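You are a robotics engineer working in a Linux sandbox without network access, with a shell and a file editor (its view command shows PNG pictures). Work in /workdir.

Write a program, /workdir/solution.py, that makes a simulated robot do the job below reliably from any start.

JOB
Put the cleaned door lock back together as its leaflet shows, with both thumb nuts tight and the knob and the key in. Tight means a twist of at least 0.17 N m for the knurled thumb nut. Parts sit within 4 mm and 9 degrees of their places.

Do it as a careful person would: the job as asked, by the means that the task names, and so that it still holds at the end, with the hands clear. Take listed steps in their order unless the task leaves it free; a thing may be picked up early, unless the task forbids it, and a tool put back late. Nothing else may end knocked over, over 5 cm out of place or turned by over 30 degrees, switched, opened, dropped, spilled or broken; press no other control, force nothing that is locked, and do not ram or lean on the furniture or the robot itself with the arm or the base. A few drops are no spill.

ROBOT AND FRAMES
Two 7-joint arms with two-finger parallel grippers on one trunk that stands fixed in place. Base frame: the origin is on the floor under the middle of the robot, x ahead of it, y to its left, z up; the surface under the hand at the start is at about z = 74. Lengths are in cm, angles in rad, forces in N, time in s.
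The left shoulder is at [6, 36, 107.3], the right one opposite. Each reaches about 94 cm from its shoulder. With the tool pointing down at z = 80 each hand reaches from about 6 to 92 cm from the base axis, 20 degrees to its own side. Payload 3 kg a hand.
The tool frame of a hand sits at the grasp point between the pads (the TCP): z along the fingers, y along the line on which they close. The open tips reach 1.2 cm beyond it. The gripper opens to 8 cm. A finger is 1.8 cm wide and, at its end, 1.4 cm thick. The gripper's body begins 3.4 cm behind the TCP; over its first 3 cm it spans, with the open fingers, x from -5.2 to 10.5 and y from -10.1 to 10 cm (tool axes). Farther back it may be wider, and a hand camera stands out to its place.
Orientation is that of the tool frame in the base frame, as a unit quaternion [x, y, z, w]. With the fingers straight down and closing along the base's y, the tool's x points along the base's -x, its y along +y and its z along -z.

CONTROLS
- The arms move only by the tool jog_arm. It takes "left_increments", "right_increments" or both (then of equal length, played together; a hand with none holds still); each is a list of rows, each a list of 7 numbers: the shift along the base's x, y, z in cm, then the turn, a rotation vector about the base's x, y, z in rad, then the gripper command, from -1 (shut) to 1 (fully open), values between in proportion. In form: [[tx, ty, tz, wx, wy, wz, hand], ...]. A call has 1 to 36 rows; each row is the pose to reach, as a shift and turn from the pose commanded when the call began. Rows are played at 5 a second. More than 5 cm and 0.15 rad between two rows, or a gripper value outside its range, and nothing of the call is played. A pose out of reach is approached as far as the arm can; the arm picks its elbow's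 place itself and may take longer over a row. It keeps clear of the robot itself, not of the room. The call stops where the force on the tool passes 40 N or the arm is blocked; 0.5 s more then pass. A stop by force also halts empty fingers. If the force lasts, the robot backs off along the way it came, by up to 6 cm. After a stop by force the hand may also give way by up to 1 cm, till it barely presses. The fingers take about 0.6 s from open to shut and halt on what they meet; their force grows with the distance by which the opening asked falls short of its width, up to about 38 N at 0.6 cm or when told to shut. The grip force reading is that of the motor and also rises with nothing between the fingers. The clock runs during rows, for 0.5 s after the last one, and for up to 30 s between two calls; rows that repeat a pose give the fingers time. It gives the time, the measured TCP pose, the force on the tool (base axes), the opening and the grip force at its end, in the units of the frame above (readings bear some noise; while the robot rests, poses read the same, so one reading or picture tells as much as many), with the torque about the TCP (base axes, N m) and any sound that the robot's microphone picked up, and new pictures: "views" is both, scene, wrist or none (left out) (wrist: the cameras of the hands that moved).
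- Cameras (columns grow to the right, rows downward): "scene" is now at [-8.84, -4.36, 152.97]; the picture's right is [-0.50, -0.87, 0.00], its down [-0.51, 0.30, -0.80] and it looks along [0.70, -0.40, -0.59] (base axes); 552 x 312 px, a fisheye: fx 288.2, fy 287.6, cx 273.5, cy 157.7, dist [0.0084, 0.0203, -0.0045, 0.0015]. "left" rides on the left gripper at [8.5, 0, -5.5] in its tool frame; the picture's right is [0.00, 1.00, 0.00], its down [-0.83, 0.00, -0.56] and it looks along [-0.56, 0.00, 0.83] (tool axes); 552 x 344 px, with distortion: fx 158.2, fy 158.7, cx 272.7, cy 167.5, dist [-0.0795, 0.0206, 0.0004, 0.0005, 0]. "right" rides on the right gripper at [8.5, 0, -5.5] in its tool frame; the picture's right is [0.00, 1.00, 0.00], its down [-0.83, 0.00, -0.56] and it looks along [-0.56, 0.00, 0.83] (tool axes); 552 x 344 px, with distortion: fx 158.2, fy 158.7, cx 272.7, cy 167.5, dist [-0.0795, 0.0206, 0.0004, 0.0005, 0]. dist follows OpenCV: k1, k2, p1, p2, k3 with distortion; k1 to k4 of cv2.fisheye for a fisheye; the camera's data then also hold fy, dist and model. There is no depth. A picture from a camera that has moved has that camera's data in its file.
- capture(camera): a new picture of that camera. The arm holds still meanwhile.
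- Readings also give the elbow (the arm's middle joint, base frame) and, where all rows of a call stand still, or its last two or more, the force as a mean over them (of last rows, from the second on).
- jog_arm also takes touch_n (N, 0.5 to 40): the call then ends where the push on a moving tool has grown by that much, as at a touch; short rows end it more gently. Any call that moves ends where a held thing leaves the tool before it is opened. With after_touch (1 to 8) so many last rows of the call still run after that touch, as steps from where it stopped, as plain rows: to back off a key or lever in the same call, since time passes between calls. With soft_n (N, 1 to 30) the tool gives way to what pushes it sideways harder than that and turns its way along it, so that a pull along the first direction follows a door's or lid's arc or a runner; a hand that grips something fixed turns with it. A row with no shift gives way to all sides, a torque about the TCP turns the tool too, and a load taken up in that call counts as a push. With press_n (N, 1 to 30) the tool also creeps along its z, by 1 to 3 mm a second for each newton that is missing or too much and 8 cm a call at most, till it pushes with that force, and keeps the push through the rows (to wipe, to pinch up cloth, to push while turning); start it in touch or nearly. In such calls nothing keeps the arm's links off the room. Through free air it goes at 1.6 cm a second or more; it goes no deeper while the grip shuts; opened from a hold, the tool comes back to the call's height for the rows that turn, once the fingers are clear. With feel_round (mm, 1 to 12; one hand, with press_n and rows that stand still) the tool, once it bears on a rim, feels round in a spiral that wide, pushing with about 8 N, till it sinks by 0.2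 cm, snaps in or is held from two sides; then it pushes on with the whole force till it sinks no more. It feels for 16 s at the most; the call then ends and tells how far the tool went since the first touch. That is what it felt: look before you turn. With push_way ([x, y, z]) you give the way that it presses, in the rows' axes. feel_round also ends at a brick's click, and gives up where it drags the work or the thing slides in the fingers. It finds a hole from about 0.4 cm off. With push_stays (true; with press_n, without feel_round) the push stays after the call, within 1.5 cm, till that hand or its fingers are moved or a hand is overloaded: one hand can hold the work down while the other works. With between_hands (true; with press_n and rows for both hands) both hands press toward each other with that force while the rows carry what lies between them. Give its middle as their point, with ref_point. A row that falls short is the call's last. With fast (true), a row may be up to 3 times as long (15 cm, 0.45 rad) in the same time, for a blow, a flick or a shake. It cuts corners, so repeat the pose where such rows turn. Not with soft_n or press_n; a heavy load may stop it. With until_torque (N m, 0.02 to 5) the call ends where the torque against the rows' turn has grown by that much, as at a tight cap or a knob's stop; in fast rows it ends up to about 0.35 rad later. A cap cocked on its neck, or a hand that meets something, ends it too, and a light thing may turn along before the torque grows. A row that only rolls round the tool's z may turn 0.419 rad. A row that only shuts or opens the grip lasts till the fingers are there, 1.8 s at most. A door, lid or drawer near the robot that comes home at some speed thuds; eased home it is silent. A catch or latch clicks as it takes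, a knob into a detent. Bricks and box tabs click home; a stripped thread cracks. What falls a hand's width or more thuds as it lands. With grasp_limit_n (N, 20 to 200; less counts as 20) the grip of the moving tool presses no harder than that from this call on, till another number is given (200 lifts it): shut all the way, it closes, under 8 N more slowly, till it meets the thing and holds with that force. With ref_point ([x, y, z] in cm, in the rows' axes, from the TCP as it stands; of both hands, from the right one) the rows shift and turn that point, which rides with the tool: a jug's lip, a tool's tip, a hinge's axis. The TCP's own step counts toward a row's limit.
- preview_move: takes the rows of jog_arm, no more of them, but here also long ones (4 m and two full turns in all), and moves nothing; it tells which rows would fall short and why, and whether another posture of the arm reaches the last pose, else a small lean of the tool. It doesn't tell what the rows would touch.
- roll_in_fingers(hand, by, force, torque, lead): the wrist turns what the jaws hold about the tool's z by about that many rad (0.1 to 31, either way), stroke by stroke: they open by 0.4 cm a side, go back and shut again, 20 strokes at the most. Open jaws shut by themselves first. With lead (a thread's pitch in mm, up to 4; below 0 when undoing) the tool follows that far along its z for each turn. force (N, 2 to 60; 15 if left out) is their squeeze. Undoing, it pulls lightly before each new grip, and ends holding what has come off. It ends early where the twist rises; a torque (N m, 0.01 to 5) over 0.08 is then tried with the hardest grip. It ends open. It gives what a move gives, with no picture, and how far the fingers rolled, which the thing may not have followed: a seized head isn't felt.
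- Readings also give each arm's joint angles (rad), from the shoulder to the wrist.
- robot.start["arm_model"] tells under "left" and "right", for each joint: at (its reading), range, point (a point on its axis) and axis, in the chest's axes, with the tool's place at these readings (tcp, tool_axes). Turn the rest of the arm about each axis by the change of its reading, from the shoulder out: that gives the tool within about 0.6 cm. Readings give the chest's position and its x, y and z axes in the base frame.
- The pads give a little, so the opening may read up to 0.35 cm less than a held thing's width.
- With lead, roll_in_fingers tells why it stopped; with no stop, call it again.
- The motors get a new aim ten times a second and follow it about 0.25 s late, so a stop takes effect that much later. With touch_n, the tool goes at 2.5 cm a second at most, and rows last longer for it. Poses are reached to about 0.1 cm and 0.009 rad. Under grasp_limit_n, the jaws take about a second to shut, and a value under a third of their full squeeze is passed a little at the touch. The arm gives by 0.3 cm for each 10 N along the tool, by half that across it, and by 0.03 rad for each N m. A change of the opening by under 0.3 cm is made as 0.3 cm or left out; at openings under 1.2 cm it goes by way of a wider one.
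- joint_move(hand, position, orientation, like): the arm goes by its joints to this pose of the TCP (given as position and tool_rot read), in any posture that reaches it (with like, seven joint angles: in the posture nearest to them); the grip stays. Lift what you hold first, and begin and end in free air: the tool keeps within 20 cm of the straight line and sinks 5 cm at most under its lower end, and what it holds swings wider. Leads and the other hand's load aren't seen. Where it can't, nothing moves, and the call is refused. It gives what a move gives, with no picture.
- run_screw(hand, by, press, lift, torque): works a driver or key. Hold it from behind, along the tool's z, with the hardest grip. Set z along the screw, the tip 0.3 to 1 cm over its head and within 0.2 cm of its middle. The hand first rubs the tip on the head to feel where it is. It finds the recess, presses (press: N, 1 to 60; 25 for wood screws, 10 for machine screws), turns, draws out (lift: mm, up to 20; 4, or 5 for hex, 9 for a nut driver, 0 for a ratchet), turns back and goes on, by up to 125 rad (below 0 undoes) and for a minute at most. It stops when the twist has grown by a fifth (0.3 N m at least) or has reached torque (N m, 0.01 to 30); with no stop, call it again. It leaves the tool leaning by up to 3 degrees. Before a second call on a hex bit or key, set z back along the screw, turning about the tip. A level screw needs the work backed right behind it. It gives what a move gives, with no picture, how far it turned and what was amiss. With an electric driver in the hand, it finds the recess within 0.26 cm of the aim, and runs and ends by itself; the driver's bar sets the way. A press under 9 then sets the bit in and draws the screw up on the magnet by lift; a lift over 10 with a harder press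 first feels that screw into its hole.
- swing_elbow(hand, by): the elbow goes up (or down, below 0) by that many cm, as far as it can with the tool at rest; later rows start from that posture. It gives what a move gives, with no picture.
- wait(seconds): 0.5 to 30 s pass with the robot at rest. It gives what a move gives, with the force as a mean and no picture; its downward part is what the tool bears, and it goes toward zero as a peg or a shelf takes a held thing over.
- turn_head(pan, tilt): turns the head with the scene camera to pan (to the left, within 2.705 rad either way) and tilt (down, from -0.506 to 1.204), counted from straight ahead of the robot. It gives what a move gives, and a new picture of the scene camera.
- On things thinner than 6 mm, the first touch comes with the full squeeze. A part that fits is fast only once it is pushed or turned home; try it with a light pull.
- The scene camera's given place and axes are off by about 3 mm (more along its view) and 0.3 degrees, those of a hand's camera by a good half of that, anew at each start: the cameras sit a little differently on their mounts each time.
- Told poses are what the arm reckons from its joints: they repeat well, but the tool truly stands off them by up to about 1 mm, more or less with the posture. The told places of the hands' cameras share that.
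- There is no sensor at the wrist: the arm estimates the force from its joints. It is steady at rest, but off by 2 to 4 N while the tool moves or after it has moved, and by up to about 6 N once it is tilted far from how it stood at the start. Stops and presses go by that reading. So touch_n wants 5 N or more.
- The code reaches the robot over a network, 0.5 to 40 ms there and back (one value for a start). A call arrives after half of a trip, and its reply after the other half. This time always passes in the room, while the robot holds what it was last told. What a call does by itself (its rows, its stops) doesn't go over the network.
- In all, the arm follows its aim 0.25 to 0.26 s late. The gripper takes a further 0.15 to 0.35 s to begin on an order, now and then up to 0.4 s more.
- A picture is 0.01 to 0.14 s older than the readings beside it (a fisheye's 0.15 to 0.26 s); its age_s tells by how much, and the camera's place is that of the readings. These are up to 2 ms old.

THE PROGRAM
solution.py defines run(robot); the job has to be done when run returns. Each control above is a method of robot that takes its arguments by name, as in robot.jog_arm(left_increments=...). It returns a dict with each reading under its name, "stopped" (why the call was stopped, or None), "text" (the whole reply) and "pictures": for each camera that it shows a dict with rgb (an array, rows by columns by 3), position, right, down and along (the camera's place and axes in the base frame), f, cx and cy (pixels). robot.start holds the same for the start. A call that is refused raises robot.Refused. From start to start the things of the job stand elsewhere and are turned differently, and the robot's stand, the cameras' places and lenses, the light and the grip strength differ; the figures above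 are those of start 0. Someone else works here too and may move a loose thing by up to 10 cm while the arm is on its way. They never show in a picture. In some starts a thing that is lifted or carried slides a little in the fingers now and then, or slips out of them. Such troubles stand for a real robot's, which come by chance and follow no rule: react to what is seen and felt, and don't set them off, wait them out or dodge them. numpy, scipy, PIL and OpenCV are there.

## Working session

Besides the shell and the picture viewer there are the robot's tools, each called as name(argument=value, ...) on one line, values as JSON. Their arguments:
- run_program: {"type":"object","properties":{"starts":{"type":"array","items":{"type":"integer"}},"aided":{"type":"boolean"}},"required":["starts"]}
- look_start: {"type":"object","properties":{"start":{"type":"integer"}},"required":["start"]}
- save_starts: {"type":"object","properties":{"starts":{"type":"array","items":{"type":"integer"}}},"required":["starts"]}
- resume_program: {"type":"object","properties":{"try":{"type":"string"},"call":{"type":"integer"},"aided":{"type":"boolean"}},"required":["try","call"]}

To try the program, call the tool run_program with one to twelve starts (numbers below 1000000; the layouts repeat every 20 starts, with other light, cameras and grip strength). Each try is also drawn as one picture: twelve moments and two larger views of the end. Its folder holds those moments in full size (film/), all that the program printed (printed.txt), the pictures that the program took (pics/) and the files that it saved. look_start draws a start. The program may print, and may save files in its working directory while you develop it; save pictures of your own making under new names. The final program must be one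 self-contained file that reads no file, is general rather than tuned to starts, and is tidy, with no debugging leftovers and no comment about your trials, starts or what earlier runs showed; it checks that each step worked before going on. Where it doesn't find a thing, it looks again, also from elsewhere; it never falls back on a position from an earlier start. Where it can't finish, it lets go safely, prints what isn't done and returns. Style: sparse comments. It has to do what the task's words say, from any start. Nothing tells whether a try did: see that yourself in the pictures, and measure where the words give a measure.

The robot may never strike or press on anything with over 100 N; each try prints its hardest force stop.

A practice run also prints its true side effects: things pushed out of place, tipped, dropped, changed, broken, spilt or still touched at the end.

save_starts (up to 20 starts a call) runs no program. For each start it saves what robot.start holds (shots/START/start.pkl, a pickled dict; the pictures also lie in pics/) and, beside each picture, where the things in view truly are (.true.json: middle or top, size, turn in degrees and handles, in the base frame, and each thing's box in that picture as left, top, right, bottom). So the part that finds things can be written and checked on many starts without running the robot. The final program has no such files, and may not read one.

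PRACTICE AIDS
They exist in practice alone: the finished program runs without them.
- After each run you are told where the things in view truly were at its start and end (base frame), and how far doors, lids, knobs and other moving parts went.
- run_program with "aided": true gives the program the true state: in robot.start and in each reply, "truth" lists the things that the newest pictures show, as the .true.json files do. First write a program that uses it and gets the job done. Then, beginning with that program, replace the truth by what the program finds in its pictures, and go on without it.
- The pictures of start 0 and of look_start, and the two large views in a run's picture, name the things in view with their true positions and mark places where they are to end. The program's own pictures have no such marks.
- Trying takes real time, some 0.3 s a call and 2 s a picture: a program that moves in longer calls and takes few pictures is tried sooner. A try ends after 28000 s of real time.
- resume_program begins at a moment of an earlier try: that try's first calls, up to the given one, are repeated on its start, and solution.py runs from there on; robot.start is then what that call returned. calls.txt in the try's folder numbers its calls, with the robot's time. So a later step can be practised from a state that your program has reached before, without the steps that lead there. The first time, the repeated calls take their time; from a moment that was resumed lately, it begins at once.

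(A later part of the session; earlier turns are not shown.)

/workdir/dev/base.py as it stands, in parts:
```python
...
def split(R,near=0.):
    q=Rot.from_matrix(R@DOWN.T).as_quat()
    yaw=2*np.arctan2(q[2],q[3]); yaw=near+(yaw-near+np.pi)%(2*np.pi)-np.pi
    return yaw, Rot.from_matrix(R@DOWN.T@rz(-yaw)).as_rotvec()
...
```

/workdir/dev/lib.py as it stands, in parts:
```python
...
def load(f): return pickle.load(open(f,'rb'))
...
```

View /workdir/tmp/o.png

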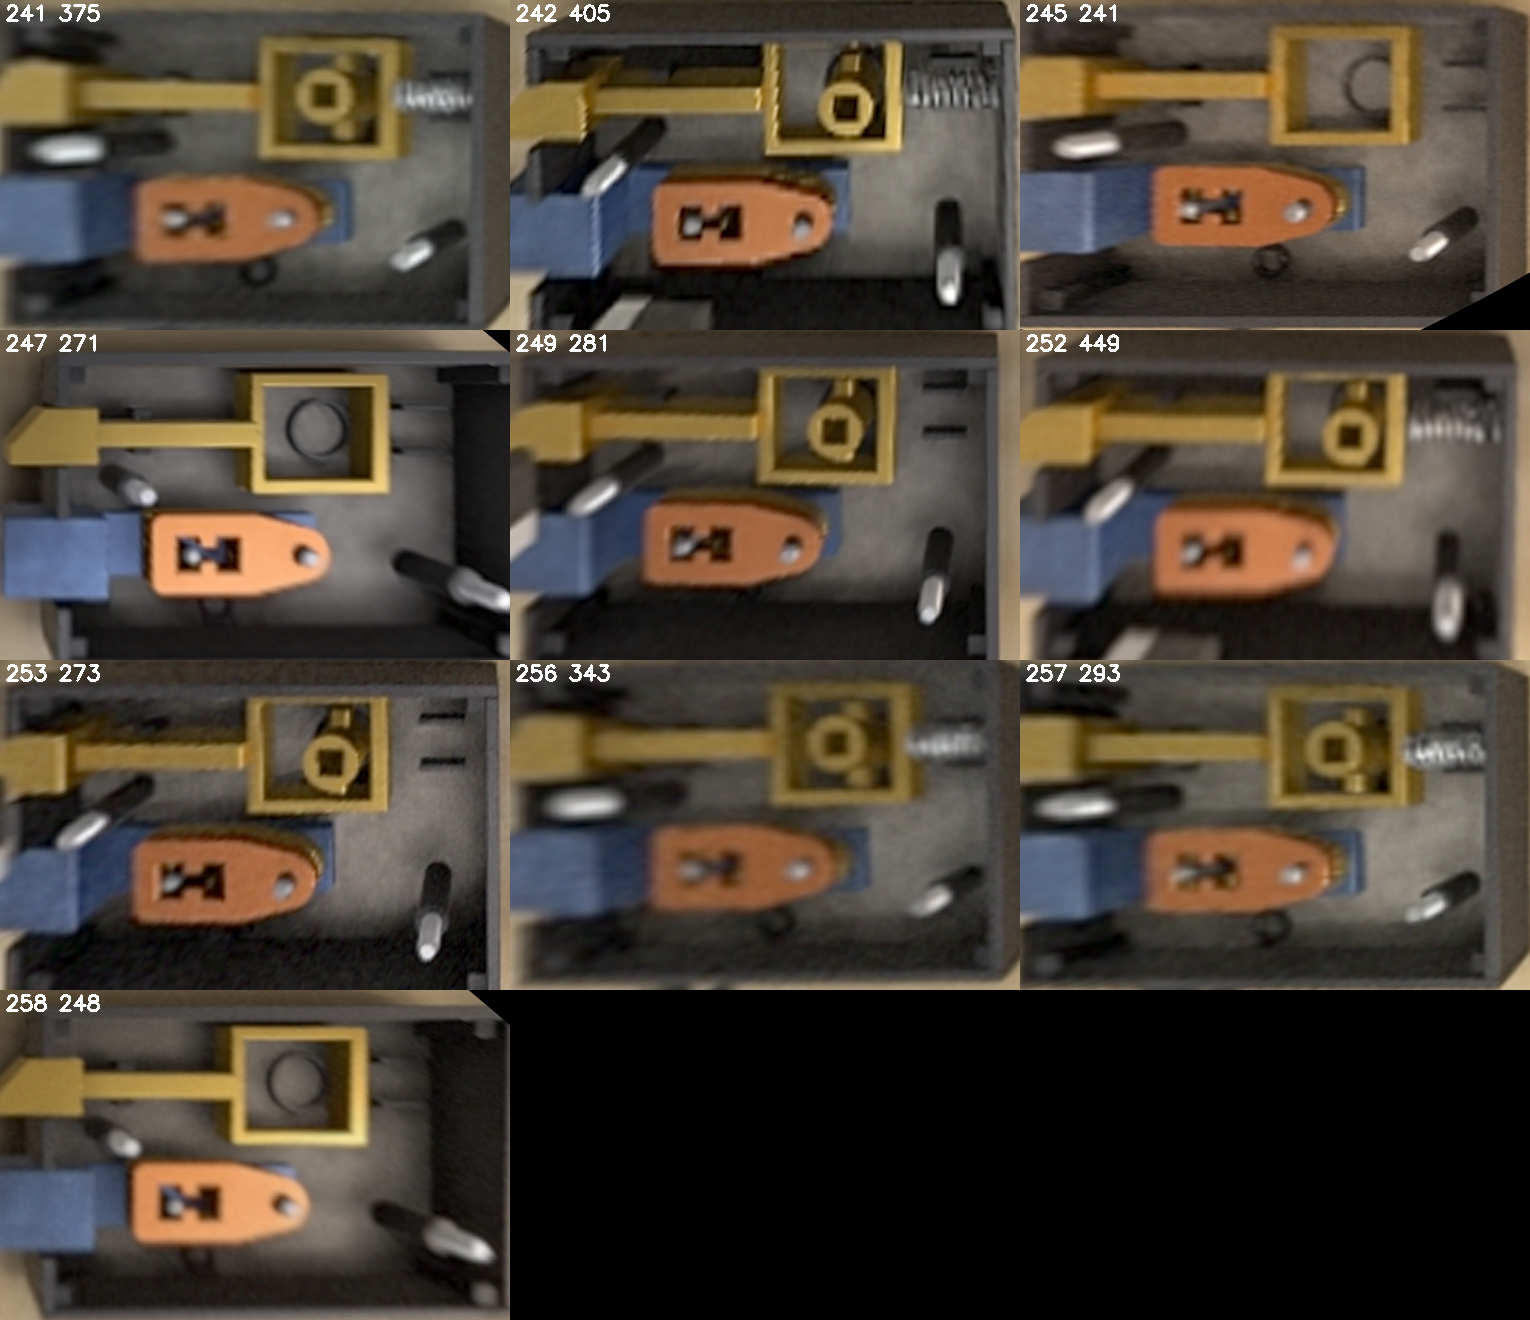

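```bash
cd /workdir && grep 245 tmp/f1.txt; timeout 25 python - <<'E'
import cv2,numpy as np,json,glob
d='runs/035_start245'; c=np.array([50.7,-8.3,76.8]); out=[]
for f in sorted(glob.glob(d+'/pics/*right.json')):
    n=int(f.split('/')[-1][:3]); j=json.load(open(f)); p=np.array(j['position']); R=np.c_[j['right'],j['down'],j['along']]
    if not 290<n<470 or np.linalg.norm((p-c)[:2])>12 or not 88<p[2]<93: continue
    im=cv2.imread(f[:-4]+'png'); g=np.stack(np.meshgrid(np.linspace(4,-4,200),np.linspace(4,-4,200),[0],indexing='ij'),-1)[:,:,0]+c
    l=(g-p)@R; x,y=l[...,0]/l[...,2],l[...,1]/l[...,2]; q=x*x+y*y; k=1+q*(j['dist'][0]+q*j['dist'][1])
    w=cv2.remap(im,np.float32(j['cx']+j['f']*x*k),np.float32(j['cy']+j['fy']*y*k),cv2.INTER_CUBIC)
    cv2.putText(w,str(n),(3,14),0,.5,(255,255,255),1); out.append(w)
out+=[out[0]*0]*(-len(out)%6)
cv2.imwrite('tmp/q.png',np.vstack([np.hstack(out[i:i+6]) for i in range(0,len(out),6)]))
E
```

```text
start245 322 1:0.50 9:0.45 -10:0.48 30:0.38 -30:0.40 54:0.37 -50:0.39 78:0.40 -73:0.37 86:0.41
start245 380 -2:0.51 7:0.46 -7:0.49 27:0.39 -27:0.40 51:0.35 -52:0.39 74:0.40 -78:0.38 87:0.43
```

View /workdir/tmp/q.png

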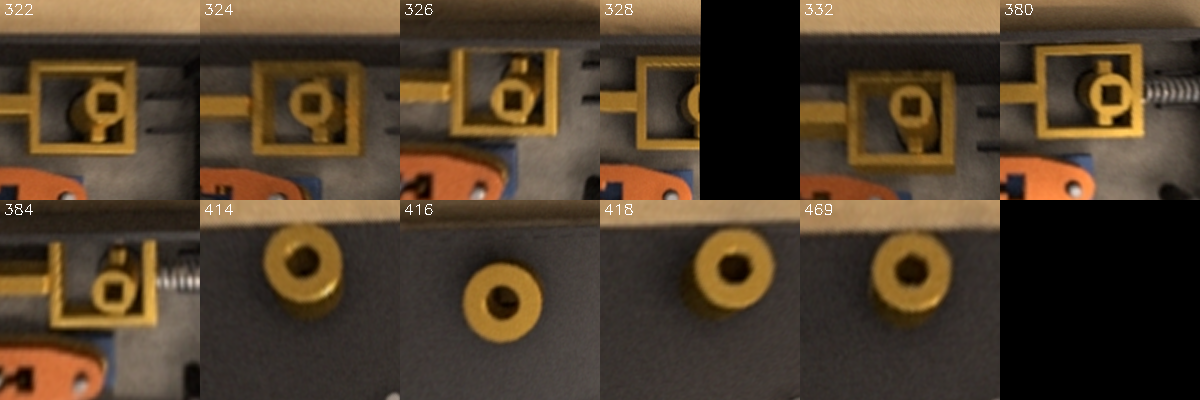

